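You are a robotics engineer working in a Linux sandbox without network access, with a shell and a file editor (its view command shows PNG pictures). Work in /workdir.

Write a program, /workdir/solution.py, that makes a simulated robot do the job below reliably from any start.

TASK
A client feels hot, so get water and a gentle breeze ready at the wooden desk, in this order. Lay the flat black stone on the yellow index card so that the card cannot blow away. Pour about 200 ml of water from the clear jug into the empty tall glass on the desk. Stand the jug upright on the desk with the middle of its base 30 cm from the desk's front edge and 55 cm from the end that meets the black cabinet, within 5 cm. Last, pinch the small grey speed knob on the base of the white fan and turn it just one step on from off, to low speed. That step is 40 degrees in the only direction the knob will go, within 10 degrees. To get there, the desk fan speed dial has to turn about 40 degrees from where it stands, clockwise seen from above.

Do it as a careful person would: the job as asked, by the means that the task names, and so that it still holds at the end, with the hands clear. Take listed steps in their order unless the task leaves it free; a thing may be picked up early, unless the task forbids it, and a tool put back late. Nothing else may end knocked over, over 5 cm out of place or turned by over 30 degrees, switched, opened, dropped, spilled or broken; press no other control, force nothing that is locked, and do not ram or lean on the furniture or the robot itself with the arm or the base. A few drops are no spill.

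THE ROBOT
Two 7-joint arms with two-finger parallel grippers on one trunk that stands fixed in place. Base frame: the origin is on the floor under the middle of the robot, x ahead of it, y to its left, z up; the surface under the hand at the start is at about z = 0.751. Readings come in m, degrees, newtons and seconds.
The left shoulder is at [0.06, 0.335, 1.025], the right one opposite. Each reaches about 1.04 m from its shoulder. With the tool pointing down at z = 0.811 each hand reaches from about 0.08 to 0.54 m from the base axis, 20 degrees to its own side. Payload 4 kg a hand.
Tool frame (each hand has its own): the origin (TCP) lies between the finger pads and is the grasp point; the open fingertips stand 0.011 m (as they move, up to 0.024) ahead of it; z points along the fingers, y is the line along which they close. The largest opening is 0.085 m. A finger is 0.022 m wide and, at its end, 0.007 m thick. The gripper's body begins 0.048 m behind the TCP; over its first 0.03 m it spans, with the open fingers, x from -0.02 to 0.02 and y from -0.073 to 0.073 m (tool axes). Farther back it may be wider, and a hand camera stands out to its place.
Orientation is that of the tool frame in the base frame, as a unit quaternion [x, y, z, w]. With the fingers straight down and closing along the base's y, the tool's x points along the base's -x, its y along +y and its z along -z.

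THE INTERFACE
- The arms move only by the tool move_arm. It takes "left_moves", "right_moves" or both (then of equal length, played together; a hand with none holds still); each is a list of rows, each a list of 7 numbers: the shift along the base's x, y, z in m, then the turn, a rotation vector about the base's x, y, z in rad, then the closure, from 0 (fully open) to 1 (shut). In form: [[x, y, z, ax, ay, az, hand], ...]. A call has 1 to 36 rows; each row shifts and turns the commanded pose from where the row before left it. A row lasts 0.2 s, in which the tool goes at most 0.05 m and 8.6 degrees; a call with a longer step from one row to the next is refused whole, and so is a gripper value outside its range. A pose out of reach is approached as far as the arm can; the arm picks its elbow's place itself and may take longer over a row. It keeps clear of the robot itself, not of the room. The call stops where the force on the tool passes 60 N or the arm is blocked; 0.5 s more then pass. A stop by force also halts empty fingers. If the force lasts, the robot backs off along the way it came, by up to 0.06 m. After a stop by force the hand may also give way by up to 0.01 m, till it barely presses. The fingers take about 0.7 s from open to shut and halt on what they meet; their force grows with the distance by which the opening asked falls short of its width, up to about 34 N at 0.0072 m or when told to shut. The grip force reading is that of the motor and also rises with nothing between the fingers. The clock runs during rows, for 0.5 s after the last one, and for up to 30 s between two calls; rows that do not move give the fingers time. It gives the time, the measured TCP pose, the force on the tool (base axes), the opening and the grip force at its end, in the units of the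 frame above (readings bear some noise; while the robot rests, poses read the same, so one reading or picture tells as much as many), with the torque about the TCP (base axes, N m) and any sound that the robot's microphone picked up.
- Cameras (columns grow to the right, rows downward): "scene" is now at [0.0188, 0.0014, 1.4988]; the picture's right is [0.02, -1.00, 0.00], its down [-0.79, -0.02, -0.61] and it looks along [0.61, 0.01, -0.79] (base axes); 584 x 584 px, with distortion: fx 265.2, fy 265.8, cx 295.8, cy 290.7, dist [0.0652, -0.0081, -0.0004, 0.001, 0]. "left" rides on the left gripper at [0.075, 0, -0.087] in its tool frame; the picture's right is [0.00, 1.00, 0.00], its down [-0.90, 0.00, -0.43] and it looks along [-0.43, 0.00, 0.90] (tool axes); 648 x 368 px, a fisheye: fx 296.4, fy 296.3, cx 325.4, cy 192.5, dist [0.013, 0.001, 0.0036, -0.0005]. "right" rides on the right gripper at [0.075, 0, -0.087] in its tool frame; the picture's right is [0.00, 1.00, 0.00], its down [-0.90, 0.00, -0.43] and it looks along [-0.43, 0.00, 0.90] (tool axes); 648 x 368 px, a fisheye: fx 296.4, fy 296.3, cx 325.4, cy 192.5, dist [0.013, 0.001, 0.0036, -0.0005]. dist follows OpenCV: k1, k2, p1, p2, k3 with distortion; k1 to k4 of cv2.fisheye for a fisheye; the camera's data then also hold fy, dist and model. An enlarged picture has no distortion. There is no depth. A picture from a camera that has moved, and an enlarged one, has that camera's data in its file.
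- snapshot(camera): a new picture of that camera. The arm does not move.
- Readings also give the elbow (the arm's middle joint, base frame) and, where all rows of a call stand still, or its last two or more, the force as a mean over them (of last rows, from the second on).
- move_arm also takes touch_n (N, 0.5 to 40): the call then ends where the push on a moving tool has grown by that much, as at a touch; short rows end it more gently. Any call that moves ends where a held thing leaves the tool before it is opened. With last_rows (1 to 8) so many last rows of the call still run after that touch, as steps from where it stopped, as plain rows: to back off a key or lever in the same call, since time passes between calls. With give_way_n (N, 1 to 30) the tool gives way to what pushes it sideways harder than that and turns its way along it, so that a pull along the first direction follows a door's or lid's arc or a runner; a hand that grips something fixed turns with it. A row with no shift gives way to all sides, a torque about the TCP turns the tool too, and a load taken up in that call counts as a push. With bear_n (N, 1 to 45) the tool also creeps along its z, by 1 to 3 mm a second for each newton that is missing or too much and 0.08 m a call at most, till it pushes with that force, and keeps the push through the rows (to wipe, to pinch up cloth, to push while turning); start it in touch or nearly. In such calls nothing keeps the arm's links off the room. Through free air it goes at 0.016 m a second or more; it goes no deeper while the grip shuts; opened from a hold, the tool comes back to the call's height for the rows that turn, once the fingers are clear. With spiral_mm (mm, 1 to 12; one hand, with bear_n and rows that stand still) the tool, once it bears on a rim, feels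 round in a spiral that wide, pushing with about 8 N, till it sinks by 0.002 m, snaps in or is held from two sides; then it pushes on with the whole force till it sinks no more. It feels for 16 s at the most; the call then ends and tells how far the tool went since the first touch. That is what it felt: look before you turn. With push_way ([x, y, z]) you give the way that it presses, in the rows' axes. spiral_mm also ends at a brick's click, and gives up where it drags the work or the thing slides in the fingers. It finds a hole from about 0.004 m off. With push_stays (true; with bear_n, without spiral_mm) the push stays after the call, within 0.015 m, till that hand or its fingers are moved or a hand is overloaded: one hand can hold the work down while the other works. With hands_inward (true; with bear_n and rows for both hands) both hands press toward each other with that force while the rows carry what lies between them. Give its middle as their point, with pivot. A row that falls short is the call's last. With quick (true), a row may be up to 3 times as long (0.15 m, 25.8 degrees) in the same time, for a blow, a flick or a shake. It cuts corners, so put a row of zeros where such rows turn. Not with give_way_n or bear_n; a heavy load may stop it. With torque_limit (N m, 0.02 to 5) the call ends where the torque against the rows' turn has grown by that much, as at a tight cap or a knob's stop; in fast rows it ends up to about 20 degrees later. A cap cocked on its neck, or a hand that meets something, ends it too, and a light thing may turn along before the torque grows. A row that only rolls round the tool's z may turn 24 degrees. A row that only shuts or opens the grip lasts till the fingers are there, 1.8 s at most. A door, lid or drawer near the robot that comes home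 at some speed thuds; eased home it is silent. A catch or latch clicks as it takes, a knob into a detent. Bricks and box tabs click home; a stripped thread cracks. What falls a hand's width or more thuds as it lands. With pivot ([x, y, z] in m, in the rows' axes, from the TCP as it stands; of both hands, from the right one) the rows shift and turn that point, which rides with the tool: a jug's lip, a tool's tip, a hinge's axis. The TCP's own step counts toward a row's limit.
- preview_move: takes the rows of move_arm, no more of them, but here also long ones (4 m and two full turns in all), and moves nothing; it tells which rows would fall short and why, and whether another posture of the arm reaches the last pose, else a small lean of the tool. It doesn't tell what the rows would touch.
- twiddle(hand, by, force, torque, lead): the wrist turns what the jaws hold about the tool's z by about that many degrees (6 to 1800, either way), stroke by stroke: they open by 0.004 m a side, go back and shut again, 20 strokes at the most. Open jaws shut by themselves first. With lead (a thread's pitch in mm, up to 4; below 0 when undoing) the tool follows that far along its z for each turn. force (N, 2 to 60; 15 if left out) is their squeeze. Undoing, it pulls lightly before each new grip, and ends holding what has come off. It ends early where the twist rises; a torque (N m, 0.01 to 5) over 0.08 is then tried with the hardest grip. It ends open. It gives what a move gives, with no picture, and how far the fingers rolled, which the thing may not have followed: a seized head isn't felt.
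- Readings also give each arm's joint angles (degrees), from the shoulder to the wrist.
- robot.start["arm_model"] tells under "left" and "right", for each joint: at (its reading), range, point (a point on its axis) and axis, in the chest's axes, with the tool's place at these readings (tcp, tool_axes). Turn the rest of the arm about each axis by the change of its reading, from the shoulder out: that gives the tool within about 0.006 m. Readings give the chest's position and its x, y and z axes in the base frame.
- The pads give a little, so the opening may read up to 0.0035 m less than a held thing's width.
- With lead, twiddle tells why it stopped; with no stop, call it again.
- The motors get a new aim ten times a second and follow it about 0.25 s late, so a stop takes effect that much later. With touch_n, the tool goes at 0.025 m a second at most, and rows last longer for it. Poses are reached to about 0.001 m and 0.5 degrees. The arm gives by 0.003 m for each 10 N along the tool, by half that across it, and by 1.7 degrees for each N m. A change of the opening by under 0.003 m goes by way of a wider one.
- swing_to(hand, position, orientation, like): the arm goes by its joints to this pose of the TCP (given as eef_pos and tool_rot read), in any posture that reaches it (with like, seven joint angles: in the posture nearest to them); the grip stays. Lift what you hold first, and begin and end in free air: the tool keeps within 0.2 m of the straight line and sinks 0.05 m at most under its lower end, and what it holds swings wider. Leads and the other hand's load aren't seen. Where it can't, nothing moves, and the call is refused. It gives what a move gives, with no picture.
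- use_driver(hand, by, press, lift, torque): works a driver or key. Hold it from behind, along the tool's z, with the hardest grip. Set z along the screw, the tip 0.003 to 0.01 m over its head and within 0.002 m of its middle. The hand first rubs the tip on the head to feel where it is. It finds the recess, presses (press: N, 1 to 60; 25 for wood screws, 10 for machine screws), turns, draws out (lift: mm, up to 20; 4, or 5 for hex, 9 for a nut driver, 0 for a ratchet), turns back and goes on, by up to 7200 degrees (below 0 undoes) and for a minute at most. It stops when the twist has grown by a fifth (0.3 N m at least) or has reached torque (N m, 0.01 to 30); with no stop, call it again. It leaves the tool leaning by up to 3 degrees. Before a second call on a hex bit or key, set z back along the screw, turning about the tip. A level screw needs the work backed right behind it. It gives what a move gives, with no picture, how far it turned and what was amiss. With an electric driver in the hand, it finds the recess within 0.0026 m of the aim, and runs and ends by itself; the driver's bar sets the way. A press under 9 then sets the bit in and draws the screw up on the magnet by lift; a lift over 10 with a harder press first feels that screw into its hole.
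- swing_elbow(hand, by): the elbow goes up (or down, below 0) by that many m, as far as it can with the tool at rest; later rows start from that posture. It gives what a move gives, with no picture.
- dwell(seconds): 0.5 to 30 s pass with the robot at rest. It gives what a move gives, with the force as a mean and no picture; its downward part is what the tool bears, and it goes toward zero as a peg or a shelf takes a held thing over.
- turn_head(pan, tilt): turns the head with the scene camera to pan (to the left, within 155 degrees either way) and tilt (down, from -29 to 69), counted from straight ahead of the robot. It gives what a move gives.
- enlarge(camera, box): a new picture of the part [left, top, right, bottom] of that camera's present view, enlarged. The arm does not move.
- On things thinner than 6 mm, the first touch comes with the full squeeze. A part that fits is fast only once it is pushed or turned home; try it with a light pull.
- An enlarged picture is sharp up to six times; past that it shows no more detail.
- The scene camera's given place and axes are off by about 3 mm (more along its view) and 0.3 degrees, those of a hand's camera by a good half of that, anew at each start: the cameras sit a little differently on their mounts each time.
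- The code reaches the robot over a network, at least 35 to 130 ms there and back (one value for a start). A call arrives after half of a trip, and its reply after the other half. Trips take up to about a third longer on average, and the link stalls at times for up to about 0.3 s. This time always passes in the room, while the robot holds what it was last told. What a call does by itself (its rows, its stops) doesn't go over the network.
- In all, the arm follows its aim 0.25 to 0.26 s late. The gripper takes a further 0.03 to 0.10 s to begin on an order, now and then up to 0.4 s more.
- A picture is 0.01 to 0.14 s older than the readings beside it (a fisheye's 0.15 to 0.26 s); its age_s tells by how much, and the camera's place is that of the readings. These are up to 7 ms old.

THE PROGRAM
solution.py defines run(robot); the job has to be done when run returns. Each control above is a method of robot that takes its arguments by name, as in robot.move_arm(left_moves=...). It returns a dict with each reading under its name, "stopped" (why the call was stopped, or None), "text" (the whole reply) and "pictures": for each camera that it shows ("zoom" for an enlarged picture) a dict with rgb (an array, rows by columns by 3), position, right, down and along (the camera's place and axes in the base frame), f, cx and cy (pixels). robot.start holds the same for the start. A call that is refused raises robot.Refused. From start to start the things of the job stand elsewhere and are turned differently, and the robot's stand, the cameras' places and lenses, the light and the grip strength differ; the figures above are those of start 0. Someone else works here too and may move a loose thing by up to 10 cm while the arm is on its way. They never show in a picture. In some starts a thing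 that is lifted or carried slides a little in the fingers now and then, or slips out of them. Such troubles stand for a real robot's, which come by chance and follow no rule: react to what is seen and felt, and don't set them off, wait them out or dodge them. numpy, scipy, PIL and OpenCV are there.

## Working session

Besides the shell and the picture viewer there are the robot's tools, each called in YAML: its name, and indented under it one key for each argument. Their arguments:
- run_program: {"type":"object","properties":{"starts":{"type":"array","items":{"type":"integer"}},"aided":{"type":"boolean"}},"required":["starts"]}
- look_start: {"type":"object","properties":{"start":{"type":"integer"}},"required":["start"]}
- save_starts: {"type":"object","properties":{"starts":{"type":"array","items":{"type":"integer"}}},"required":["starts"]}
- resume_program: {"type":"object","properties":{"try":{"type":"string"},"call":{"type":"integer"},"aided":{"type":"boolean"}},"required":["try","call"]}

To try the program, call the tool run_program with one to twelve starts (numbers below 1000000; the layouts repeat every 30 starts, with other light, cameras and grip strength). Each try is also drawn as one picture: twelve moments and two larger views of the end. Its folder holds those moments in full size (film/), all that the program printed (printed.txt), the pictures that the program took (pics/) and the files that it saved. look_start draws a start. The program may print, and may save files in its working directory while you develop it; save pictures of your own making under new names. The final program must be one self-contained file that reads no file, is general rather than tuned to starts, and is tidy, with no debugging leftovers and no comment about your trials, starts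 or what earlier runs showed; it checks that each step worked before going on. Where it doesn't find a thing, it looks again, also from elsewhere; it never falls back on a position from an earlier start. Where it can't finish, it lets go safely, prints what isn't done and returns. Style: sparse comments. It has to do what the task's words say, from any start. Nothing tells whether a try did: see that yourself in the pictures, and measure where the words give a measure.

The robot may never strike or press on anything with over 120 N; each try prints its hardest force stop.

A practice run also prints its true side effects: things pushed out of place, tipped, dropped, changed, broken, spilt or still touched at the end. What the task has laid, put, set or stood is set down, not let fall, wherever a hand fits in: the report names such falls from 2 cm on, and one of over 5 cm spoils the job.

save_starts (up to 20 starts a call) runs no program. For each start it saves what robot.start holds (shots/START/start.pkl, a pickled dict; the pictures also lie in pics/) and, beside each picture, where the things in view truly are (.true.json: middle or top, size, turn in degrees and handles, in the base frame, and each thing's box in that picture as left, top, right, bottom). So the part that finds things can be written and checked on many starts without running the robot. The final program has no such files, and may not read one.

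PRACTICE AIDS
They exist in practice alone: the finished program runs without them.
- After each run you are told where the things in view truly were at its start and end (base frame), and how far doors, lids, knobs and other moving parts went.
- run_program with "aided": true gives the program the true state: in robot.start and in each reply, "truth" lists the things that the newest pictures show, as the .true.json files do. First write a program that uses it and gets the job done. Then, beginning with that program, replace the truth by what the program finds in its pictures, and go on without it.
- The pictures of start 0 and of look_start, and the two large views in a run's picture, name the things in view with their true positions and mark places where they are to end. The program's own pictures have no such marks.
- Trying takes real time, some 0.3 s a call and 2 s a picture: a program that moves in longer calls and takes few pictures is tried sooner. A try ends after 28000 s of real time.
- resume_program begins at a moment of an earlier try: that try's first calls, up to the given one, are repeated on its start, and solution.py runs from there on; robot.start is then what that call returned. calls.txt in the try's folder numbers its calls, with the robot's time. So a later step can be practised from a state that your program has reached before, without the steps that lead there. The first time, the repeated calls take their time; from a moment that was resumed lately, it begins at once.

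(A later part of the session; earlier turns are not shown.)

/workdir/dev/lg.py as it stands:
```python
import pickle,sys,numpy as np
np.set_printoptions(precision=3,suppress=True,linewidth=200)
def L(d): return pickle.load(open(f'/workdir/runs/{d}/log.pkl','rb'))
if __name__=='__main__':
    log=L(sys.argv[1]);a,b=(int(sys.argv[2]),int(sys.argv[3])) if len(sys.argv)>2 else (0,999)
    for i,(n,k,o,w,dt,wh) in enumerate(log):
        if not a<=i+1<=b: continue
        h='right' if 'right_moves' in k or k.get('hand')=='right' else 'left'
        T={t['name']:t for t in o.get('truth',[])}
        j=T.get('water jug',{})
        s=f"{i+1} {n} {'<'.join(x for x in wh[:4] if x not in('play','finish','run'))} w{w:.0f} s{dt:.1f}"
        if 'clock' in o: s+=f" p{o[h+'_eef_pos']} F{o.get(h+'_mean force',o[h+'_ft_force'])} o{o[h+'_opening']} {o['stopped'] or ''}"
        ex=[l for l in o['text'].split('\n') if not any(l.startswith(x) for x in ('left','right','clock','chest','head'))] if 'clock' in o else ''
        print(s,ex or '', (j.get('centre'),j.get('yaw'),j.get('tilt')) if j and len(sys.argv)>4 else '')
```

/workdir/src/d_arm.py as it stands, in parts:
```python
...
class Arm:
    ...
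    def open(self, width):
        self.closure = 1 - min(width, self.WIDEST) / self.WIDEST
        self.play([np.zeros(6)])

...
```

run_program:
  starts: [48,123450,456782,777783,240004,510005,630006,870007,990008,150009,360010,420011]
  aided: true

```text
start 48: the program ran to its end; ended at 800 s after 291 calls; force stops 0; side effects: none; picture: runs/024_start48/film.png
truly, at the start (base frame, m): spa stone middle [0.344, -0.015, 0.761], turned 125.0 degrees; index card middle [0.656, 0.082, 0.752], turned -119.0 degrees; water jug middle [0.844, 0.048, 0.856], turned -154.0 degrees; tall glass middle [0.474, -0.244, 0.83], turned -173.0 degrees; desk top [0.77, 0.297, 0.751], turned -90.0 degrees; desk fan speed dial middle [0.815, -0.26, 0.798], turned to 0.0 degrees (shut 0.0, open 120.0); tissue middle [0.61, -0.335, 0.805]
truly, at the end (base frame, m): spa stone middle [0.662, 0.091, 0.763], turned 104.0 degrees; index card middle [0.656, 0.082, 0.752], turned -119.0 degrees; water jug middle [0.542, 0.057, 0.856], turned 35.0 degrees; tall glass middle [0.474, -0.244, 0.83], turned -173.0 degrees; desk top [0.77, 0.297, 0.751], turned -90.0 degrees; desk fan speed dial middle [0.815, -0.26, 0.798], turned to 43.0 degrees (shut 0.0, open 120.0)
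truly, parts that move: desk fan speed dial turns from 0 (shut) to 120 (open) degrees: 0 at the start, 0 to 43 on the way, 43 at the end; metronome catch slides from 0 (shut) to 28 (open) mm: 28 at the start, 28 to 28 on the way, 28 at the end; winding key turns from 0 (shut) to 360 (open) degrees: 0 at the start, 0 to 0 on the way, 0 at the end; metronome rod turns from -34 (shut) to 34 (open) degrees: -0 at the start, -0 to -0 on the way, -0 at the end; dial turns from 0 (shut) to 355 (open) degrees: 0 at the start, 0 to 0 on the way, 0 at the end; rating slider slides from 0 (shut) to 200 (open) mm: 140 at the start, 140 to 140 on the way, 140 at the end; metronome weight slides from -30 (shut) to 28 (open) mm: -0 at the start, -0 to -0 on the way, -0 at the end; desk fan vanes turns from 0 (shut) to 180 (open) degrees: 0 at the start, 0 to 21415.2 on the way, 21415.2 at the end
Trouble: the controller broke the call off; the robot may have moved.
Poured about 191 ml.
All done.
cpu 45.473148644 clock 799.6

start 123450: the program ran to its end; ended at 964 s after 347 calls; force stops 0; side effects: none; picture: runs/024_start123450/film.png
truly, at the start (base frame, m): spa stone middle [0.297, 0.341, 0.761], turned -54.0 degrees; index card middle [0.651, 0.24, 0.752], turned 118.0 degrees; water jug middle [0.797, 0.054, 0.856], turned 171.0 degrees; tall glass middle [0.293, 0.024, 0.83], turned 56.0 degrees; desk top [0.72, 0.297, 0.751], turned -90.0 degrees; desk fan speed dial middle [0.765, -0.26, 0.798], turned to 0.0 degrees (shut 0.0, open 120.0); metronome weight middle [0.782, 0.27, 0.898], slid to -0.0 (shut -0.03, open 0.028); glass coaster middle [0.54, -0.15, 0.755], turned -90.0 degrees
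truly, at the end (base frame, m): spa stone middle [0.651, 0.239, 0.763], turned 65.0 degrees; index card middle [0.651, 0.24, 0.752], turned 119.0 degrees; water jug middle [0.524, 0.057, 0.856], turned 1.0 degrees; tall glass middle [0.293, 0.024, 0.83], turned 56.0 degrees; desk top [0.72, 0.297, 0.751], turned -90.0 degrees; desk fan speed dial middle [0.765, -0.26, 0.798], turned to 43.1 degrees (shut 0.0, open 120.0)
truly, parts that move: desk fan speed dial turns from 0 (shut) to 120 (open) degrees: 0 at the start, 0 to 43.1 on the way, 43.1 at the end; metronome weight slides from -30 (shut) to 28 (open) mm: -0 at the start, -0 to -0 on the way, -0 at the end; rating slider slides from 0 (shut) to 200 (open) mm: 140 at the start, 140 to 140 on the way, 140 at the end; red tapping pad slides from 0 (shut) to 6 (open) mm: -0 at the start, -0 to -0 on the way, -0 at the end; zero button slides from 0 (shut) to 6 (open) mm: -0 at the start, -0 to -0 on the way, -0 at the end; metronome catch slides from 0 (shut) to 28 (open) mm: 28 at the start, 28 to 28 on the way, 28 at the end; metronome rod turns from -34 (shut) to 34 (open) degrees: -0 at the start, -0 to -0 on the way, -0 at the end; winding key turns from 0 (shut) to 360 (open) degrees: 0 at the start, 0 to 0 on the way, 0 at the end
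Trouble: the left arm was stopped: stopped in row 29 (left hand): the held thing left the tool; the commanded pose is now the measured one.
Trouble: the controller broke the call off; the robot may have moved.
Poured about 195 ml.
All done.
cpu 45.07059163 clock 963.3

start 456782: the program ran to its end; ended at 785 s after 294 calls; force stops 0; side effects: none; picture: runs/024_start456782/film.png
truly, at the start (base frame, m): spa stone middle [0.38, 0.057, 0.761], turned 9.0 degrees; index card middle [0.726, 0.174, 0.752], turned -83.0 degrees; water jug middle [0.764, -0.048, 0.856], turned -179.0 degrees; tall glass middle [0.293, -0.137, 0.83], turned -34.0 degrees; desk top [0.77, 0.247, 0.751], turned -90.0 degrees; desk fan speed dial middle [0.815, -0.31, 0.798], turned to 0.0 degrees (shut 0.0, open 120.0)
truly, at the end (base frame, m): spa stone middle [0.727, 0.172, 0.763], turned 46.0 degrees; index card middle [0.726, 0.174, 0.753], turned -83.0 degrees; water jug middle [0.573, 0.007, 0.856], turned 21.0 degrees; tall glass middle [0.293, -0.137, 0.83], turned -34.0 degrees; desk top [0.77, 0.247, 0.751], turned -90.0 degrees; desk fan speed dial middle [0.815, -0.31, 0.798], turned to 42.2 degrees (shut 0.0, open 120.0)
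truly, parts that move: desk fan speed dial turns from 0 (shut) to 120 (open) degrees: 0 at the start, 0 to 42.2 on the way, 42.2 at the end; rating slider slides from 0 (shut) to 200 (open) mm: 140 at the start, 140 to 140 on the way, 140 at the end; metronome catch slides from 0 (shut) to 28 (open) mm: 28 at the start, 28 to 28 on the way, 28 at the end; metronome rod turns from -34 (shut) to 34 (open) degrees: -0 at the start, -0 to -0 on the way, -0 at the end; metronome weight slides from -30 (shut) to 28 (open) mm: -0 at the start, -0 to -0 on the way, -0 at the end; winding key turns from 0 (shut) to 360 (open) degrees: 0 at the start, 0 to 0 on the way, 0 at the end; dial turns from 0 (shut) to 355 (open) degrees: 0 at the start, 0 to 0 on the way, 0 at the end; desk fan vanes turns from 0 (shut) to 180 (open) degrees: 0 at the start, 0 to 19720.7 on the way, 19720.7 at the end
Trouble: the controller broke the call off; the robot may have moved.
Poured about 195 ml.
All done.
cpu 43.571628456 clock 784.3

start 777783: the program ran to its end; ended at 885 s after 327 calls; force stops 0; side effects: none; picture: runs/024_start777783/film.png
truly, at the start (base frame, m): spa stone middle [0.399, 0.259, 0.761], turned 55.0 degrees; index card middle [0.463, 0.053, 0.752], turned -179.0 degrees; water jug middle [0.617, 0.12, 0.856], turned -87.0 degrees; tall glass middle [0.301, -0.241, 0.83], turned -180.0 degrees; desk top [0.72, 0.297, 0.751], turned -90.0 degrees; desk fan speed dial middle [0.765, -0.26, 0.798], turned to 0.0 degrees (shut 0.0, open 120.0); tissue middle [0.56, -0.335, 0.805]; desk fan vanes middle [0.793, -0.26, 1.016], turned to 0.0 degrees (shut 0.0, open 180.0); open tissue box middle [0.555, -0.335, 0.786], turned -87.0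 degrees
truly, at the end (base frame, m): spa stone middle [0.41, 0.053, 0.763], turned 94.0 degrees; index card middle [0.425, 0.053, 0.753], turned -179.0 degrees; water jug middle [0.538, 0.052, 0.857], turned 38.0 degrees; tall glass middle [0.301, -0.241, 0.83], turned -180.0 degrees; desk top [0.72, 0.297, 0.751], turned -90.0 degrees; desk fan speed dial middle [0.765, -0.26, 0.798], turned to 42.3 degrees (shut 0.0, open 120.0)
truly, parts that move: desk fan speed dial turns from 0 (shut) to 120 (open) degrees: 0 at the start, 0 to 42.3 on the way, 42.3 at the end; desk fan vanes turns from 0 (shut) to 180 (open) degrees: 0 at the start, 0 to 19493.1 on the way, 19493.1 at the end; metronome weight slides from -30 (shut) to 28 (open) mm: -0 at the start, -0 to -0 on the way, -0 at the end; metronome catch slides from 0 (shut) to 28 (open) mm: 28 at the start, 28 to 28 on the way, 28 at the end; metronome rod turns from -34 (shut) to 34 (open) degrees: -0 at the start, -0 to -0 on the way, -0 at the end; rating slider slides from 0 (shut) to 200 (open) mm: 140 at the start, 140 to 140 on the way, 140 at the end; dial turns from 0 (shut) to 355 (open) degrees: 0 at the start, 0 to 0 on the way, 0 at the end; winding key turns from 0 (shut) to 360 (open) degrees: 0 at the start, 0 to 0 on the way, 0 at the end
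Trouble: the controller broke the call off; the robot may have moved.
Poured about 204 ml.
All done.
cpu 47.744746967 clock 884.8

start 240004: the program ran to its end; ended at 800 s after 285 calls; force stops 0; side effects: none; picture: runs/024_start240004/film.png
truly, at the start (base frame, m): spa stone middle [0.337, 0.251, 0.761], turned -172.0 degrees; index card middle [0.57, -0.018, 0.752], turned -82.0 degrees; water jug middle [0.928, 0.061, 0.856], turned -19.0 degrees; tall glass middle [0.401, -0.326, 0.83], turned -117.0 degrees; desk top [0.72, 0.247, 0.751], turned -90.0 degrees; desk fan speed dial middle [0.765, -0.31, 0.798], turned to 0.0 degrees (shut 0.0, open 120.0)
truly, at the end (base frame, m): spa stone middle [0.575, -0.032, 0.763], turned -91.0 degrees; index card middle [0.57, -0.018, 0.752], turned -82.0 degrees; water jug middle [0.487, 0.006, 0.856], turned 18.0 degrees; tall glass middle [0.401, -0.326, 0.83], turned -117.0 degrees; desk top [0.72, 0.247, 0.751], turned -90.0 degrees; desk fan speed dial middle [0.765, -0.31, 0.798], turned to 43.5 degrees (shut 0.0, open 120.0)
truly, parts that move: desk fan speed dial turns from 0 (shut) to 120 (open) degrees: 0 at the start, 0 to 43.5 on the way, 43.5 at the end; rating slider slides from 0 (shut) to 200 (open) mm: 140 at the start, 140 to 140 on the way, 140 at the end; red tapping pad slides from 0 (shut) to 6 (open) mm: -0 at the start, -0 to -0 on the way, -0 at the end; metronome catch slides from 0 (shut) to 28 (open) mm: 28 at the start, 28 to 28 on the way, 28 at the end; zero button slides from 0 (shut) to 6 (open) mm: -0 at the start, -0 to -0 on the way, -0 at the end; metronome rod turns from -34 (shut) to 34 (open) degrees: -0 at the start, -0 to -0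 on the way, -0 at the end; winding key turns from 0 (shut) to 360 (open) degrees: 0 at the start, 0 to 0 on the way, 0 at the end; desk fan vanes turns from 0 (shut) to 180 (open) degrees: 0 at the start, 0 to 20176 on the way, 20176 at the end
Trouble: the controller broke the call off; the robot may have moved.
Poured about 188 ml.
All done.
cpu 64.467190045 clock 799.5

start 510005: the program ran to its end; ended at 730 s after 283 calls; force stops 0; side effects: none; picture: runs/024_start510005/film.png
truly, at the start (base frame, m): spa stone middle [0.384, 0.115, 0.761], turned -50.0 degrees; index card middle [0.521, 0.303, 0.752], turned -24.0 degrees; water jug middle [0.827, 0.084, 0.856], turned -66.0 degrees; tall glass middle [0.336, -0.225, 0.83], turned 101.0 degrees; desk top [0.72, 0.297, 0.751], turned -90.0 degrees; desk fan speed dial middle [0.765, -0.26, 0.798], turned to 0.0 degrees (shut 0.0, open 120.0)
truly, at the end (base frame, m): spa stone middle [0.52, 0.302, 0.763], turned -68.0 degrees; index card middle [0.521, 0.303, 0.752], turned -24.0 degrees; water jug middle [0.529, 0.066, 0.856], turned 18.0 degrees; tall glass middle [0.336, -0.225, 0.83], turned 101.0 degrees; desk top [0.72, 0.297, 0.751], turned -90.0 degrees; desk fan speed dial middle [0.765, -0.26, 0.798], turned to 42.9 degrees (shut 0.0, open 120.0)
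truly, parts that move: desk fan speed dial turns from 0 (shut) to 120 (open) degrees: 0 at the start, 0 to 42.9 on the way, 42.9 at the end; rating slider slides from 0 (shut) to 200 (open) mm: 140 at the start, 140 to 140 on the way, 140 at the end; metronome catch slides from 0 (shut) to 28 (open) mm: 28 at the start, 28 to 28 on the way, 28 at the end; metronome weight slides from -30 (shut) to 28 (open) mm: -0 at the start, -0 to -0 on the way, -0 at the end; metronome rod turns from -34 (shut) to 34 (open) degrees: -0 at the start, -0 to -0 on the way, -0 at the end; winding key turns from 0 (shut) to 360 (open) degrees: 0 at the start, 0 to 0 on the way, 0 at the end; dial turns from 0 (shut) to 355 (open) degrees: 0 at the start, 0 to 0 on the way, 0 at the end; desk fan vanes turns from 0 (shut) to 180 (open) degrees: 0 at the start, 0 to 19417.2 on the way, 19417.2 at the end
Trouble: the controller broke the call off; the robot may have moved.
Poured about 190 ml.
All done.
cpu 43.194279008 clock 730.2

start 630006: the program ran to its end; ended at 831 s after 305 calls; force stops 0; side effects: none; picture: runs/024_start630006/film.png
truly, at the start (base frame, m): spa stone middle [0.366, -0.026, 0.761], turned 146.0 degrees; index card middle [0.598, 0.009, 0.752], turned -95.0 degrees; water jug middle [0.944, 0.062, 0.856], turned 8.0 degrees; tall glass middle [0.298, -0.194, 0.83], turned -74.0 degrees; desk top [0.77, 0.297, 0.751], turned -90.0 degrees; desk fan speed dial middle [0.815, -0.26, 0.798], turned to 0.0 degrees (shut 0.0, open 120.0); tissue middle [0.61, -0.335, 0.805]; open tissue box middle [0.605, -0.335, 0.786], turned -87.0 degrees
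truly, at the end (base frame, m): spa stone middle [0.628, -0.018, 0.763], turned -137.0 degrees; index card middle [0.63, -0.009, 0.752], turned -91.0 degrees; water jug middle [0.547, 0.059, 0.856], turned 20.0 degrees; tall glass middle [0.298, -0.194, 0.83], turned -74.0 degrees; desk top [0.77, 0.297, 0.751], turned -90.0 degrees; desk fan speed dial middle [0.815, -0.26, 0.798], turned to 43.6 degrees (shut 0.0, open 120.0)
truly, parts that move: desk fan speed dial turns from 0 (shut) to 120 (open) degrees: 0 at the start, 0 to 43.6 on the way, 43.6 at the end; metronome weight slides from -30 (shut) to 28 (open) mm: -0 at the start, -0 to -0 on the way, -0 at the end; metronome catch slides from 0 (shut) to 28 (open) mm: 28 at the start, 28 to 28 on the way, 28 at the end; winding key turns from 0 (shut) to 360 (open) degrees: 0 at the start, 0 to 0 on the way, 0 at the end; metronome rod turns from -34 (shut) to 34 (open) degrees: -0 at the start, -0 to -0 on the way, -0 at the end; desk fan vanes turns from 0 (shut) to 180 (open) degrees: 0 at the start, 0 to 20707.1 on the way, 20707.1 at the end; dial turns from 0 (shut) to 355 (open) degrees: 0 at the start, 0 to 0 on the way, 0 at the end; rating slider slides from 0 (shut) to 200 (open) mm: 140 at the start, 140 to 140 on the way, 140 at the end
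Trouble: the controller broke the call off; the robot may have moved.
Poured about 204 ml.
All done.
cpu 47.576306436 clock 831.0

start 870007: the program ran to its end; ended at 749 s after 280 calls; force stops 0; side effects: none; picture: runs/024_start870007/film.png
truly, at the start (base frame, m): spa stone middle [0.456, -0.017, 0.761], turned 151.0 degrees; index card middle [0.506, 0.21, 0.752], turned 169.0 degrees; water jug middle [0.703, 0.048, 0.856], turned -95.0 degrees; tall glass middle [0.333, -0.29, 0.83], turned 179.0 degrees; desk top [0.72, 0.297, 0.751], turned -90.0 degrees; desk fan speed dial middle [0.765, -0.26, 0.798], turned to 0.0 degrees (shut 0.0, open 120.0); tissue middle [0.56, -0.335, 0.805]; desk fan vanes middle [0.793, -0.26, 1.016], turned to 0.0 degrees (shut 0.0, open 180.0); open tissue box middle [0.555, -0.335, 0.786], turned -87.0 degrees; metronome weight middle [0.782, 0.27, 0.898], slid to -0.0 (shut -0.03, open 0.028); glass coaster middle [0.54, -0.15, 0.755], turned -90.0 degrees
truly, at the end (base frame, m): spa stone middle [0.506, 0.21, 0.763], turned -177.0 degrees; index card middle [0.506, 0.21, 0.752], turned 169.0 degrees; water jug middle [0.522, 0.059, 0.856], turned 18.0 degrees; tall glass middle [0.333, -0.29, 0.83], turned 179.0 degrees; desk top [0.72, 0.297, 0.751], turned -90.0 degrees; desk fan speed dial middle [0.765, -0.26, 0.798], turned to 42.1 degrees (shut 0.0, open 120.0)
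truly, parts that move: desk fan speed dial turns from 0 (shut) to 120 (open) degrees: 0 at the start, 0 to 42.2 on the way, 42.1 at the end; desk fan vanes turns from 0 (shut) to 180 (open) degrees: 0 at the start, 0 to 18456 on the way, 18456 at the end; metronome weight slides from -30 (shut) to 28 (open) mm: -0 at the start, -0 to -0 on the way, -0 at the end; metronome catch slides from 0 (shut) to 28 (open) mm: 28 at the start, 28 to 28 on the way, 28 at the end; winding key turns from 0 (shut) to 360 (open) degrees: 0 at the start, 0 to 0 on the way, 0 at the end; metronome rod turns from -34 (shut) to 34 (open) degrees: -0 at the start, -0 to -0 on the way, -0 at the end; rating slider slides from 0 (shut) to 200 (open) mm: 140 at the start, 140 to 140 on the way, 140 at the end; dial turns from 0 (shut) to 355 (open) degrees: 0 at the start, 0 to 0 on the way, 0 at the end
Trouble: the controller broke the call off; the robot may have moved.
Poured about 192 ml.
All done.
cpu 64.241723343 clock 748.9

start 990008: the program ran to its end; ended at 805 s after 326 calls; force stops 0; side effects: none; picture: runs/024_start990008/film.png
truly, at the start (base frame, m): spa stone middle [0.329, 0.258, 0.761], turned -39.0 degrees; index card middle [0.553, 0.237, 0.752], turned 158.0 degrees; water jug middle [0.815, 0.053, 0.856], turned 102.0 degrees; tall glass middle [0.299, 0.009, 0.83], turned 78.0 degrees; desk top [0.72, 0.347, 0.751], turned -90.0 degrees; desk fan speed dial middle [0.765, -0.21, 0.798], turned to 0.0 degrees (shut 0.0, open 120.0); desk fan vanes middle [0.793, -0.21, 1.016], turned to 0.0 degrees (shut 0.0, open 180.0); tissue middle [0.56, -0.285, 0.805]; glass coaster middle [0.54, -0.1, 0.755], turned -90.0 degrees; open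 tissue box middle [0.555, -0.285, 0.786], turned -87.0 degrees
truly, at the end (base frame, m): spa stone middle [0.56, 0.242, 0.763], turned 48.0 degrees; index card middle [0.563, 0.24, 0.752], turned 162.0 degrees; water jug middle [0.52, 0.105, 0.856], turned 19.0 degrees; tall glass middle [0.299, 0.009, 0.83], turned 78.0 degrees; desk top [0.72, 0.347, 0.751], turned -90.0 degrees; desk fan speed dial middle [0.765, -0.21, 0.798], turned to 42.2 degrees (shut 0.0, open 120.0)
truly, parts that move: desk fan speed dial turns from 0 (shut) to 120 (open) degrees: 0 at the start, 0 to 42.2 on the way, 42.2 at the end; desk fan vanes turns from 0 (shut) to 180 (open) degrees: 0 at the start, 0 to 18380.2 on the way, 18380.2 at the end; rating slider slides from 0 (shut) to 200 (open) mm: 140 at the start, 140 to 140 on the way, 140 at the end; metronome catch slides from 0 (shut) to 28 (open) mm: 28 at the start, 28 to 28 on the way, 28 at the end; metronome rod turns from -34 (shut) to 34 (open) degrees: -0 at the start, -0 to -0 on the way, -0 at the end; metronome weight slides from -30 (shut) to 28 (open) mm: -0 at the start, -0 to -0 on the way, -0 at the end; winding key turns from 0 (shut) to 360 (open) degrees: 0 at the start, 0 to 0 on the way, 0 at the end; dial turns from 0 (shut) to 355 (open) degrees: 0 at the start, 0 to 0 on the way, 0 at the end
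Trouble: the left arm was stopped: stopped in row 30 (left hand): the held thing left the tool; the commanded pose is now the measured one.
Trouble: the controller broke the call off; the robot may have moved.
Poured about 194 ml.
All done.
cpu 45.219004882 clock 804.5

start 150009: the program ran to its end; ended at 729 s after 283 calls; force stops 0; side effects: none; picture: runs/024_start150009/film.png
truly, at the start (base frame, m): spa stone middle [0.407, 0.276, 0.761], turned 65.0 degrees; index card middle [0.677, 0.222, 0.752], turned 146.0 degrees; water jug middle [0.758, 0.047, 0.856], turned -14.0 degrees; tall glass middle [0.315, 0.007, 0.83], turned 98.0 degrees; desk top [0.77, 0.297, 0.751], turned -90.0 degrees; desk fan speed dial middle [0.815, -0.26, 0.798], turned to 0.0 degrees (shut 0.0, open 120.0); tissue middle [0.61, -0.335, 0.805]; open tissue box middle [0.605, -0.335, 0.786], turned -87.0 degrees; glass coaster middle [0.59, -0.15, 0.755], turned -90.0 degrees
truly, at the end (base frame, m): spa stone middle [0.675, 0.222, 0.763], turned 57.0 degrees; index card middle [0.677, 0.222, 0.752], turned 146.0 degrees; water jug middle [0.577, 0.064, 0.856], turned 18.0 degrees; tall glass middle [0.315, 0.007, 0.83], turned 98.0 degrees; desk top [0.77, 0.297, 0.751], turned -90.0 degrees; desk fan speed dial middle [0.815, -0.26, 0.798], turned to 44.2 degrees (shut 0.0, open 120.0)
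truly, parts that move: desk fan speed dial turns from 0 (shut) to 120 (open) degrees: 0 at the start, 0 to 44.2 on the way, 44.2 at the end; rating slider slides from 0 (shut) to 200 (open) mm: 140 at the start, 140 to 140 on the way, 140 at the end; metronome catch slides from 0 (shut) to 28 (open) mm: 28 at the start, 28 to 28 on the way, 28 at the end; metronome weight slides from -30 (shut) to 28 (open) mm: -0 at the start, -0 to -0 on the way, -0 at the end; metronome rod turns from -34 (shut) to 34 (open) degrees: -0 at the start, -0 to -0 on the way, -0 at the end; winding key turns from 0 (shut) to 360 (open) degrees: 0 at the start, 0 to 0 on the way, 0 at the end; dial turns from 0 (shut) to 355 (open) degrees: 0 at the start, 0 to 0 on the way, 0 at the end; desk fan vanes turns from 0 (shut) to 180 (open) degrees: 0 at the start, 0 to 19316 on the way, 19316 at the end
Trouble: the controller broke the call off; the robot may have moved.
Poured about 195 ml.
All done.
cpu 39.97483993 clock 728.7

start 360010: the program ran to its end; ended at 705 s after 278 calls; force stops 0; side effects: none; picture: runs/024_start360010/film.png
truly, at the start (base frame, m): spa stone middle [0.295, 0.103, 0.761], turned -106.0 degrees; index card middle [0.629, 0.232, 0.752], turned 21.0 degrees; water jug middle [0.756, 0.001, 0.856], turned 0.0 degrees; tall glass middle [0.258, -0.212, 0.83], turned 161.0 degrees; desk top [0.72, 0.297, 0.751], turned -90.0 degrees; desk fan speed dial middle [0.765, -0.26, 0.798], turned to 0.0 degrees (shut 0.0, open 120.0); tissue middle [0.56, -0.335, 0.805]; desk fan vanes middle [0.793, -0.26, 1.016], turned to 0.0 degrees (shut 0.0, open 180.0); open tissue box middle [0.555, -0.335, 0.786], turned -87.0 degrees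; glass coaster middle [0.54, -0.15, 0.755], turned -90.0 degrees
truly, at the end (base frame, m): spa stone middle [0.631, 0.23, 0.763], turned -69.0 degrees; index card middle [0.629, 0.232, 0.752], turned 21.0 degrees; water jug middle [0.523, 0.056, 0.856], turned 18.0 degrees; tall glass middle [0.258, -0.212, 0.83], turned 161.0 degrees; desk top [0.72, 0.297, 0.751], turned -90.0 degrees; desk fan speed dial middle [0.765, -0.26, 0.798], turned to 42.6 degrees (shut 0.0, open 120.0)
truly, parts that move: desk fan speed dial turns from 0 (shut) to 120 (open) degrees: 0 at the start, 0 to 42.6 on the way, 42.6 at the end; desk fan vanes turns from 0 (shut) to 180 (open) degrees: 0 at the start, 0 to 18860.7 on the way, 18860.7 at the end; rating slider slides from 0 (shut) to 200 (open) mm: 140 at the start, 140 to 140 on the way, 140 at the end; metronome catch slides from 0 (shut) to 28 (open) mm: 28 at the start, 28 to 28 on the way, 28 at the end; metronome rod turns from -34 (shut) to 34 (open) degrees: -0 at the start, -0 to -0 on the way, -0 at the end; winding key turns from 0 (shut) to 360 (open) degrees: 0 at the start, 0 to 0 on the way, 0 at the end; dial turns from 0 (shut) to 355 (open) degrees: 0 at the start, 0 to 0 on the way, 0 at the end; metronome weight slides from -30 (shut) to 28 (open) mm: -0 at the start, -0 to -0 on the way, -0 at the end
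Trouble: the controller broke the call off; the robot may have moved.
Poured about 194 ml.
All done.
cpu 41.862643958 clock 704.7

start 420011: the program ran to its end; ended at 934 s after 373 calls; force stops 0; side effects: none; picture: runs/024_start420011/film.png
truly, at the start (base frame, m): spa stone middle [0.373, 0.341, 0.761], turned 147.0 degrees; index card middle [0.609, 0.166, 0.752], turned -178.0 degrees; water jug middle [0.968, 0.071, 0.856], turned -15.0 degrees; tall glass middle [0.431, -0.177, 0.83], turned 12.0 degrees; desk top [0.77, 0.297, 0.751], turned -90.0 degrees; desk fan speed dial middle [0.815, -0.26, 0.798], turned to 0.0 degrees (shut 0.0, open 120.0)
truly, at the end (base frame, m): spa stone middle [0.61, 0.164, 0.763], turned 136.0 degrees; index card middle [0.609, 0.166, 0.752], turned -178.0 degrees; water jug middle [0.571, 0.068, 0.856], turned 39.0 degrees; tall glass middle [0.431, -0.177, 0.83], turned 12.0 degrees; desk top [0.77, 0.297, 0.751], turned -90.0 degrees; desk fan speed dial middle [0.815, -0.26, 0.798], turned to 41.9 degrees (shut 0.0, open 120.0)
truly, parts that move: desk fan speed dial turns from 0 (shut) to 120 (open) degrees: 0 at the start, 0 to 41.9 on the way, 41.9 at the end; rating slider slides from 0 (shut) to 200 (open) mm: 140 at the start, 140 to 140 on the way, 140 at the end; red tapping pad slides from 0 (shut) to 6 (open) mm: -0 at the start, -0 to -0 on the way, -0 at the end; zero button slides from 0 (shut) to 6 (open) mm: -0 at the start, -0 to -0 on the way, -0 at the end; metronome catch slides from 0 (shut) to 28 (open) mm: 28 at the start, 28 to 28 on the way, 28 at the end; metronome rod turns from -34 (shut) to 34 (open) degrees: -0 at the start, -0 to -0 on the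 way, -0 at the end; winding key turns from 0 (shut) to 360 (open) degrees: 0 at the start, 0 to 0 on the way, 0 at the end; dial turns from 0 (shut) to 355 (open) degrees: 0 at the start, 0 to 0 on the way, 0 at the end
Trouble: the left arm was stopped: stopped in row 15 (left hand): the held thing left the tool; the commanded pose is now the measured one.
Trouble: the controller broke the call off; the robot may have moved.
Poured about 190 ml.
All done.
cpu 49.3690282 clock 934.1
```

```bash
cd /workdir/runs; for d in 024_*; do echo $d; grep -n -i "broke\|refus" $d/calls.txt | cut -c1-220; done; cat 024_start360010/printed.txt; tail -n +1 024_start360010/calls.txt | sed -n 120,175p | cut -c1-140
```

```text
024_start123450
024_start150009
024_start240004
024_start360010
024_start420011
024_start456782
024_start48
024_start510005
024_start630006
024_start777783
024_start870007
024_start990008
Trouble: the controller broke the call off; the robot may have moved.
Poured about 194 ml.
All done.
cpu 41.862643958 clock 704.7
120 247.0 s dwell
121 247.1 s enlarge
122 248.6 s move_arm
123 253.2 s dwell
124 253.3 s enlarge
125 254.9 s move_arm
126 259.5 s dwell
127 259.6 s enlarge
128 261.8 s move_arm
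129 266.4 s dwell
130 266.6 s enlarge
131 268.3 s move_arm
132 272.9 s dwell
133 273.0 s enlarge
134 274.9 s move_arm
135 279.5 s dwell
136 279.6 s enlarge
137 281.2 s move_arm
138 285.8 s dwell
139 285.9 s enlarge
140 287.9 s move_arm
141 292.5 s dwell
142 292.6 s enlarge
143 294.1 s move_arm
144 304.8 s move_arm
145 308.1 s move_arm
146 310.2 s move_arm
147 315.9 s move_arm
148 316.8 s move_arm
149 321.5 s move_arm
150 322.3 s move_arm
151 322.4 s enlarge
152 324.8 s move_arm
153 325.6 s move_arm
154 325.7 s enlarge
155 326.9 s move_arm
156 330.6 s move_arm
157 332.4 s move_arm
158 334.6 s move_arm
159 336.0 s move_arm
160 337.4 s move_arm
161 338.9 s move_arm
162 340.3 s move_arm
163 341.7 s move_arm
164 343.1 s move_arm
165 344.5 s move_arm
166 345.9 s move_arm
167 348.1 s move_arm
168 349.6 s move_arm
169 350.6 s move_arm
170 352.0 s move_arm
171 353.2 s move_arm
172 354.6 s move_arm
173 356.0 s move_arm
174 357.4 s move_arm
175 359.1 s move_arm
```

```bash
cd /workdir/dev; cat ../runs/024_start360010/debug.txt | cut -c1-200 | grep -v "see glass scene" | tail -n +8 | head -70; diff ../runs/023_start48/solution.py ../runs/024_start48/solution.py | head -80
```

```text
[66]   see card scene 0.72 [0.6301 0.2345] 21.2
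[67]   see jug scene 0.67 [0.7355 0.0024] 179.0
[68] move the jug 0.93 price 0.71 [ 0.    0.    0.    0.43  0.    0.2   0.    0.   -0.  ] rise=0.00 height=0.04 drag [-0.056  0.02 ] target [0.595 0.047] -140
[72]   see jug left 0.87 [7.321e-01 1.000e-04] -179.8
[79]   felt lean [-0. -2.] foot [0.676 0.027 0.793] True
[79] set the jug down 0.44 price 0.35 [ 0.    0.    0.    0.28  0.    0.13  0.    0.   -0.  ] rise=0.00 height=0.04 target [0.595 0.047] -160
[81]   felt lean [ 1. -2.] foot [0.599 0.046 0.799] True
[99]   see jug scene 0.95 [0.5942 0.0468] -160.9
[100] pour 0.31 price 0.1 [ 0.    0.21  0.    0.42  0.    0.    0.    0.   -0.  ] heading=-160.00 rise=0.10 height=0.04 drag [0. 0.]
[104]   see jug left 0.7 [0.5905 0.0442] -161.6
[112] pour 0.22 price 0.07 [0.   0.21 0.   0.32 0.   0.   0.   0.   0.  ] heading=-160.00 rise=0.10 height=0.04
[117]   held scene 0.98 tilt 57 -> 51 foot [-14.  -1.  -7.]
[121]   held scene 0.98 tilt 54 -> 53 foot [-1.  1. -2.]
[124]   held scene 0.98 tilt 56 -> 55 foot [-0. -0. -1.]
[127]   held scene 0.97 tilt 58 -> 58 foot [-1. -0. -0.]
[130]   held scene 0.95 tilt 60 -> 60 foot [-1.  1. -1.]
[133]   held scene 0.95 tilt 62 -> 62 foot [-0.  1. -0.]
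[136]   held scene 0.93 tilt 64 -> 64 foot [-1. -0. -2.]
[139]   held scene 0.88 tilt 66 -> 67 foot [ 1. -0. -0.]
[142]   held scene 0.88 tilt 69 -> 69 foot [-0. -1.  1.]
[148] set the jug down 0.05 price 0.04 [ 0.    0.    0.    0.07  0.    0.    0.    0.   -0.  ] rise=0.10 height=0.04 target [0.595 0.047] -140
[151]   held scene 0.98 tilt 24 -> 21 foot [-14.   3.   4.]
[151] set the jug down 0.08 price 0.07 [ 0.    0.    0.    0.12  0.07  0.    0.    0.   -0.  ] rise=0.10 height=0.04 target [ 0.595 -0.013] -140
[154]   held scene 0.98 tilt 24 -> 24 foot [-2.  3. -1.]
[179]   see jug scene 0.95 [ 0.5908 -0.0119] -142.5
[180] pour 0.28 price 0.09 [ 0.    0.19  0.    0.4   0.    0.    0.    0.   -0.  ] heading=-160.00 rise=0.10 height=0.04 drag [0. 0.]
[184]   see jug left 0.74 [ 0.5875 -0.0147] -142.2
[192] pour 0.22 price 0.06 [0.   0.19 0.   0.35 0.   0.   0.   0.   0.  ] heading=-160.00 rise=0.10 height=0.04
[197]   held scene 0.95 tilt 57 -> 58 foot [2. 1. 1.]
[201]   held scene 0.94 tilt 61 -> 60 foot [-2.  1. -1.]
[204]   held scene 0.93 tilt 62 -> 63 foot [-0.  1.  0.]
[207]   held scene 0.92 tilt 65 -> 64 foot [-1. -2.  0.]
[210]   held scene 0.90 tilt 66 -> 66 foot [-0.  1. -0.]
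[213]   held scene 0.90 tilt 68 -> 68 foot [ 0. -1.  1.]
[216]   held scene 0.88 tilt 70 -> 71 foot [1. 1. 1.]
[219]   held scene 0.88 tilt 73 -> 73 foot [-1.  1.  0.]
[234] set the jug down 0.08 price 0.04 [ 0.    0.    0.    0.19  0.    0.    0.    0.   -0.  ] rise=0.10 height=0.04 target [0.505 0.047] -160
[237]   held scene 0.94 tilt 24 -> 19 foot [-12.  -1.   2.]
[257]   see jug scene 0.94 [0.5022 0.0509] -163.6
[259]   see fan scene 0.76 [ 0.8361 -0.2607] 0.0
[260]   see knob scene 0.63 [ 0.7643 -0.2596] 0.0
[260]   see mark scene 0.79 [ 0.7799 -0.2613] -1.6
[260] reach the fan's knob 0.22 price 0.06 [ 0.   0.   0.   0.4  0.   0.   0.   0.  -0. ] heading=0.00 rise=0.00
[266]   see knob right 0.71 [ 0.764  -0.2617] 0.0
[276]   see fan scene 0.75 [ 0.8361 -0.2608] 0.0
[277]   see knob scene 0.65 [ 0.7641 -0.2596] 0.0
[277]   see mark scene 0.8 [ 0.7772 -0.2681] 140.3
185,187c185,195
<     def matches(self, thing, near, reach, count=1):
<         """The thing's likeliest poses on the desk within reach of a spot, as (score, pose)."""
<         score = self.scorer(thing, centre_of(thing, near))
---
>     def matches(self, thing, near, reach, count=1, heading=None):
>         """The thing's likeliest poses on the desk within reach of a spot, as (score, pose).
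> 
>         A heading known from before is given up only for one that fits clearly better.
>         """
>         outline = self.scorer(thing, centre_of(thing, near))
> 
>         def score(values):
>             turned = 0 if heading is None else abs(wrapped(values[:, 2] - heading, thing.period or 360))
>             return outline(standing(*values.T)) - np.interp(turned, (20, 40), (0, 0.06))
> 
191c199
<         scores = np.concatenate([score(standing(*part.T)) for part in np.array_split(grid, len(grid) // 5000 + 1)])
---
>         scores = np.concatenate([score(part) for part in np.array_split(grid, len(grid) // 5000 + 1)])
195c203
<             scores[norm(grid[:, :2] - seed[:2], axis=1) < 0.04] = 0
---
>             scores[norm(grid[:, :2] - seed[:2], axis=1) < 0.04] = -1
198c206
<             best, top = climb(lambda values: score(standing(*values.T)), trials, step / 2)
---
>             best, top = climb(score, trials, step / 2)
202c210
<     def find(self, thing, near, reach, hidden=0.0):
---
>     def find(self, thing, near, reach, hidden=0.0, heading=None):
204c212
<         score, pose = self.matches(thing, near, reach, 2 if reach > 0.05 else 1)[0]
---
>         score, pose = self.matches(thing, near, reach, 2 if reach > 0.05 else 1, heading)[0]
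274,275c282,283
<     def glance(self, thing, near, reach, view=None):
<         return self.closely(thing, near, reach, view).find(thing, near, reach)
---
>     def glance(self, thing, known, reach, view=None):
>         return self.closely(thing, spot(known), reach, view).find(thing, spot(known), reach, heading=heading_of(known))
754c762
<         pose = self.eyes.glance(thing, spot(self.things[thing]), 0.11) if thing in self.things else None
---
>         pose = self.eyes.glance(thing, self.things[thing], 0.11) if thing in self.things else None
769c777
<         seen = picture.find(thing, spot(known), reach, hidden=0.2)
---
>         seen = picture.find(thing, spot(known), reach, hidden=0.2, heading=heading_of(known))
773c781
<         if thing is JUG:  # the fingers may hide its spout
---
>         if thing is JUG and abs(turned) < 30:  # the fingers may hide part of its spout
776c784
<         return norm(spot(seen) - spot(known)) < within
---
>         return norm(spot(seen) - spot(known)) < within and not (thing is JUG and turned)
1174c1182
<         knob = self.eyes.glance(KNOB, spot(knob), 0.03, self.eyes.snapshot('right'))
---
>         knob = self.eyes.glance(KNOB, knob, 0.03, self.eyes.snapshot('right'))
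1240,1241c1248,1249
< def find(s, thing, near, reach, hidden=0.0):
<     score, pose = s.matches(thing, near, reach, 2 if reach > 0.05 else 1)[0]
---
> def find(s, thing, near, reach, hidden=0.0, heading=None):
>     score, pose = s.matches(thing, near, reach, 2 if reach > 0.05 else 1, heading)[0]
```

```bash
cd /workdir/dev; python lg.py 024_start360010 138 156 x | cut -c1-330; cat > brk.py <<'E'
from lg import *
import os
for d in sorted(os.listdir('/workdir/runs')):
    if d[:3] not in sys.argv[1:]: continue
    log=L(d);calls=[l.split() for l in open(f'/workdir/runs/{d}/calls.txt') if l[0].isdigit()]
    # the first call whose successor's clock jumps, or where the flow leaves dose
    for i,(n,k,o,w,dt,wh) in enumerate(log[:-1]):
        if 'dose' in wh+[''] and 'holds' in log[i+1][5]:
            print(d,len(log),len(calls),i+1,n,wh[:4],'next dt',round(log[i+1][4],1),'clock',o.get('clock'),'wall',round(sum(c[3] for c in log[:i+1])))
E
python brk.py 024
```

```text
138 dwell weigh<dose<fill<pour w232 s4.6 p[0.3956, -0.1642, 1.0513] F[0.13, 0.0, -15.01] o0.0148   ([0.396, -0.163, 0.964], 19.0, 67)
139 enlarge enlarged<close_up<watch_spout<dose w14 s0.0  ([0.396, -0.163, 0.964], 19.0, 67)
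140 move_arm go<tilt_by<dose w115 s2.1 p[0.3899, -0.1686, 1.0579] F[-0.1, 0.0, -14.7] o0.0148   ([0.393, -0.165, 0.971], 16.0, 69)
141 dwell weigh<dose<fill<pour w274 s4.6 p[0.39, -0.1684, 1.0577] F[-0.1, -0.1, -14.35] o0.0148   ([0.393, -0.165, 0.971], 16.0, 69)
142 enlarge enlarged<close_up<watch_spout<dose w13 s0.0  ([0.393, -0.165, 0.971], 16.0, 69)
143 move_arm go<tilt_by<dose w85 s1.6 p[0.3875, -0.1679, 1.0598] F[-0.4, 0.4, -14.7] o0.0148   ([0.392, -0.164, 0.973], 16.0, 71)
144 move_arm open<holds<fill w41 s10.7 p[0.3868, -0.1682, 1.0604] F[-0.04, -0.01, -13.66] o0.0148   ([0.392, -0.164, 0.974], 16.0, 71)
145 move_arm go<fill<pour w82 s3.3 p[0.4176, -0.1579, 1.0462] F[-0.1, 0.0, -13.7] o0.0148   ([0.404, -0.161, 0.96], 18.0, 57)
146 move_arm go<fill<pour w5 s2.1 p[0.4403, -0.1486, 1.0423] F[0.9, -0.4, -14.2] o0.0148   ([0.415, -0.156, 0.959], 18.0, 49)
147 move_arm go<fill<pour w15 s5.7 p[0.4839, -0.1328, 1.0042] F[0.0, 0.3, -13.6] o0.0157   ([0.42, -0.148, 0.948], 16.0, 19)
148 move_arm open<holds<pour w2 s0.9 p[0.4838, -0.1328, 1.004] F[-0.05, -0.21, -13.46] o0.0157   ([0.42, -0.148, 0.948], 16.0, 19)
149 move_arm go<carry<put_jug w11 s4.7 p[0.6219, 0.0648, 0.9884] F[-0.3, 0.0, -13.5] o0.0161   ([0.569, 0.029, 0.93], 37.0, 21)
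150 move_arm open<pinch<check_hold w4 s0.8 p[0.6217, 0.0644, 0.9883] F[0.0, -0.04, -13.8] o0.0161   ([0.569, 0.029, 0.93], 37.0, 21)
151 enlarge enlarged<close_up<looks_true<put_jug w4 s0.0  ([0.569, 0.029, 0.93], 37.0, 21)
152 move_arm go<carry<put_jug w6 s2.5 p[0.6192, 0.0068, 0.9856] F[0.5, -0.1, -13.3] o0.0161   ([0.571, -0.03, 0.923], 38.0, 23)
153 move_arm open<pinch<check_hold w2 s0.8 p[0.6192, 0.0069, 0.986] F[-0.22, 0.12, -13.84] o0.0161   ([0.571, -0.03, 0.924], 38.0, 23)
154 enlarge enlarged<close_up<looks_true<put_jug w3 s0.0  ([0.571, -0.03, 0.924], 38.0, 23)
155 move_arm go<set_down<put_jug w3 s1.3 p[0.6193, 0.0062, 0.9874] F[0.5, -0.6, -13.4] o0.0161   ([0.572, -0.031, 0.925], 39.0, 23)
156 move_arm go<set_down<put_jug w9 s3.7 p[0.6194, 0.0063, 0.939] F[0.3, 0.2, -12.8] o0.0161 stopped in row 15 (left hand): the force on the tool changed by as much as was asked; the commanded pose now lies on the row's line, as far along as the tool got ["stopped in row 15 (left hand): the force on the tool changed by as much a
024_start123450 346 346 172 move_arm ['play', 'go', 'tilt_by', 'dose'] next dt 12.1 clock 339.1 wall 1793
024_start123450 346 346 288 dwell ['weigh', 'dose', 'fill', 'pour'] next dt 0.8 clock 858.6 wall 4793
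024_start150009 282 282 143 move_arm ['play', 'go', 'tilt_by', 'dose'] next dt 10.5 clock 281.5 wall 1423
024_start150009 282 282 234 dwell ['weigh', 'dose', 'fill', 'pour'] next dt 0.8 clock 635.2 wall 4360
024_start240004 284 284 140 move_arm ['play', 'go', 'tilt_by', 'dose'] next dt 11.8 clock 297.1 wall 1773
024_start240004 284 284 232 dwell ['weigh', 'dose', 'fill', 'pour'] next dt 0.8 clock 697.3 wall 4692
024_start360010 277 277 143 move_arm ['play', 'go', 'tilt_by', 'dose'] next dt 10.7 clock 294.1 wall 1538
024_start360010 277 277 229 dwell ['weigh', 'dose', 'fill', 'pour'] next dt 0.8 clock 612.0 wall 4154
024_start420011 372 372 185 move_arm ['play', 'go', 'tilt_by', 'dose'] next dt 10.5 clock 330.5 wall 1592
024_start420011 372 372 313 dwell ['weigh', 'dose', 'fill', 'pour'] next dt 1.5 clock 827.0 wall 4950
024_start456782 293 293 145 move_arm ['play', 'go', 'tilt_by', 'dose'] next dt 10.7 clock 295.8 wall 1644
024_start456782 293 293 242 dwell ['weigh', 'dose', 'fill', 'pour'] next dt 0.8 clock 687.2 wall 4809
024_start48 290 290 138 move_arm ['play', 'go', 'tilt_by', 'dose'] next dt 11.0 clock 293.7 wall 1431
024_start48 290 290 241 dwell ['weigh', 'dose', 'fill', 'pour'] next dt 0.8 clock 698.4 wall 4641
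024_start510005 282 282 142 move_arm ['play', 'go', 'tilt_by', 'dose'] next dt 11.0 clock 269.6 wall 1670
024_start510005 282 282 235 dwell ['weigh', 'dose', 'fill', 'pour'] next dt 0.7 clock 639.2 wall 4251
024_start630006 304 304 158 move_arm ['play', 'go', 'tilt_by', 'dose'] next dt 12.0 clock 340.4 wall 1787
024_start630006 304 304 254 dwell ['weigh', 'dose', 'fill', 'pour'] next dt 0.8 clock 734.5 wall 4568
024_start777783 326 326 166 move_arm ['play', 'go', 'tilt_by', 'dose'] next dt 11.4 clock 337.1 wall 1815
024_start777783 326 326 273 dwell ['weigh', 'dose', 'fill', 'pour'] next dt 0.8 clock 783.5 wall 4849
024_start870007 279 279 134 move_arm ['play', 'go', 'tilt_by', 'dose'] next dt 10.7 clock 269.7 wall 1667
024_start870007 279 279 228 dwell ['weigh', 'dose', 'fill', 'pour'] next dt 0.8 clock 649.9 wall 4548
024_start990008 325 325 182 move_arm ['play', 'go', 'tilt_by', 'dose'] next dt 11.9 clock 338.7 wall 1758
024_start990008 325 325 275 dwell ['weigh', 'dose', 'fill', 'pour'] next dt 0.8 clock 711.4 wall 4438
```

```bash
cd /workdir/dev; cat > dw.py <<'E'
from lg import *
import os
for d in sorted(os.listdir('/workdir/runs')):
    if d[:3] not in sys.argv[1:] or not os.path.exists(f'/workdir/runs/{d}/log.pkl'): continue
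    log=L(d)
    D=[(k['seconds'],w,-o['left_mean force'][2]) for n,k,o,w,dt,wh in log if n=='dwell']
    ref=[f for s,w,f in D if s==30];end=[f for s,w,f in D if s==20]
    print(d,'longest call wall',round(max(c[3] for c in log)),'wall/s in 4s dwells max',round(max(w for s,w,f in D if s==4)/4.6),'| 12s dwells',[round(w) for s,w,f in D if s==12][:5],'| ref',ref,'end',end,'lost ml',round((ref[0]-end[-1])/0.00981))
E
python dw.py 023 024
```

```text
023_start1188 longest call wall 401 wall/s in 4s dwells max 41 | 12s dwells [401, 308, 116, 124] | ref [15.18] end [13.28] lost ml 194
023_start135856 longest call wall 392 wall/s in 4s dwells max 36 | 12s dwells [392, 88, 34, 41, 39] | ref [15.19] end [13.31] lost ml 192
023_start286665 longest call wall 368 wall/s in 4s dwells max 35 | 12s dwells [355, 368, 314, 216, 131] | ref [15.19] end [13.21] lost ml 202
023_start340152 longest call wall 411 wall/s in 4s dwells max 36 | 12s dwells [411, 339, 225, 34, 78] | ref [15.17] end [13.23] lost ml 198
023_start48 longest call wall 396 wall/s in 4s dwells max 40 | 12s dwells [396, 185, 163] | ref [15.15] end [13.27] lost ml 192
023_start57317 longest call wall 414 wall/s in 4s dwells max 36 | 12s dwells [414, 212, 22, 183] | ref [15.19] end [13.41, 13.17] lost ml 206
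023_start604782 longest call wall 398 wall/s in 4s dwells max 37 | 12s dwells [398, 245] | ref [15.21] end [13.27] lost ml 198
023_start72704 longest call wall 364 wall/s in 4s dwells max 38 | 12s dwells [364, 83, 306] | ref [15.18] end [13.18] lost ml 204
023_start76 longest call wall 385 wall/s in 4s dwells max 37 | 12s dwells [385, 164] | ref [15.24] end [13.38] lost ml 190
023_start922501 longest call wall 355 wall/s in 4s dwells max 37 | 12s dwells [355, 304, 282, 205] | ref [15.15] end [13.13] lost ml 206
024_start123450 longest call wall 367 wall/s in 4s dwells max 55 | 12s dwells [41, 38, 45, 33, 47] | ref [15.19, 13.18] end [12.82, 12.61] lost ml 263
024_start150009 longest call wall 394 wall/s in 4s dwells max 56 | 12s dwells [22, 19, 18, 35, 56] | ref [15.25, 13.71] end [12.67] lost ml 263
024_start240004 longest call wall 388 wall/s in 4s dwells max 61 | 12s dwells [63, 46, 38, 47, 49] | ref [15.22, 13.37] end [12.95] lost ml 231
024_start360010 longest call wall 361 wall/s in 4s dwells max 60 | 12s dwells [41, 50, 73, 71, 45] | ref [15.15, 13.54] end [12.44] lost ml 276
024_start420011 longest call wall 401 wall/s in 4s dwells max 60 | 12s dwells [43, 37, 42, 42, 40] | ref [15.2, 13.63] end [12.78] lost ml 247
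024_start456782 longest call wall 384 wall/s in 4s dwells max 59 | 12s dwells [43, 40, 62, 62, 58] | ref [15.25, 13.48] end [12.81] lost ml 249
024_start48 longest call wall 378 wall/s in 4s dwells max 55 | 12s dwells [19, 14, 28, 40, 69] | ref [15.19, 13.52] end [12.51] lost ml 273
024_start510005 longest call wall 404 wall/s in 4s dwells max 65 | 12s dwells [32, 53, 66, 68, 48] | ref [15.17, 13.52] end [12.85] lost ml 236
024_start630006 longest call wall 366 wall/s in 4s dwells max 58 | 12s dwells [40, 57, 36, 64, 41] | ref [15.2, 13.34] end [12.66] lost ml 259
024_start777783 longest call wall 390 wall/s in 4s dwells max 59 | 12s dwells [38, 41, 39, 40, 40] | ref [15.17, 13.2] end [12.43] lost ml 279
024_start870007 longest call wall 345 wall/s in 4s dwells max 61 | 12s dwells [62, 77, 55, 49, 49] | ref [15.19, 13.48] end [12.86] lost ml 238
024_start990008 longest call wall 349 wall/s in 4s dwells max 57 | 12s dwells [75, 58, 41, 52, 49] | ref [15.22, 13.37] end [12.71] lost ml 256
```

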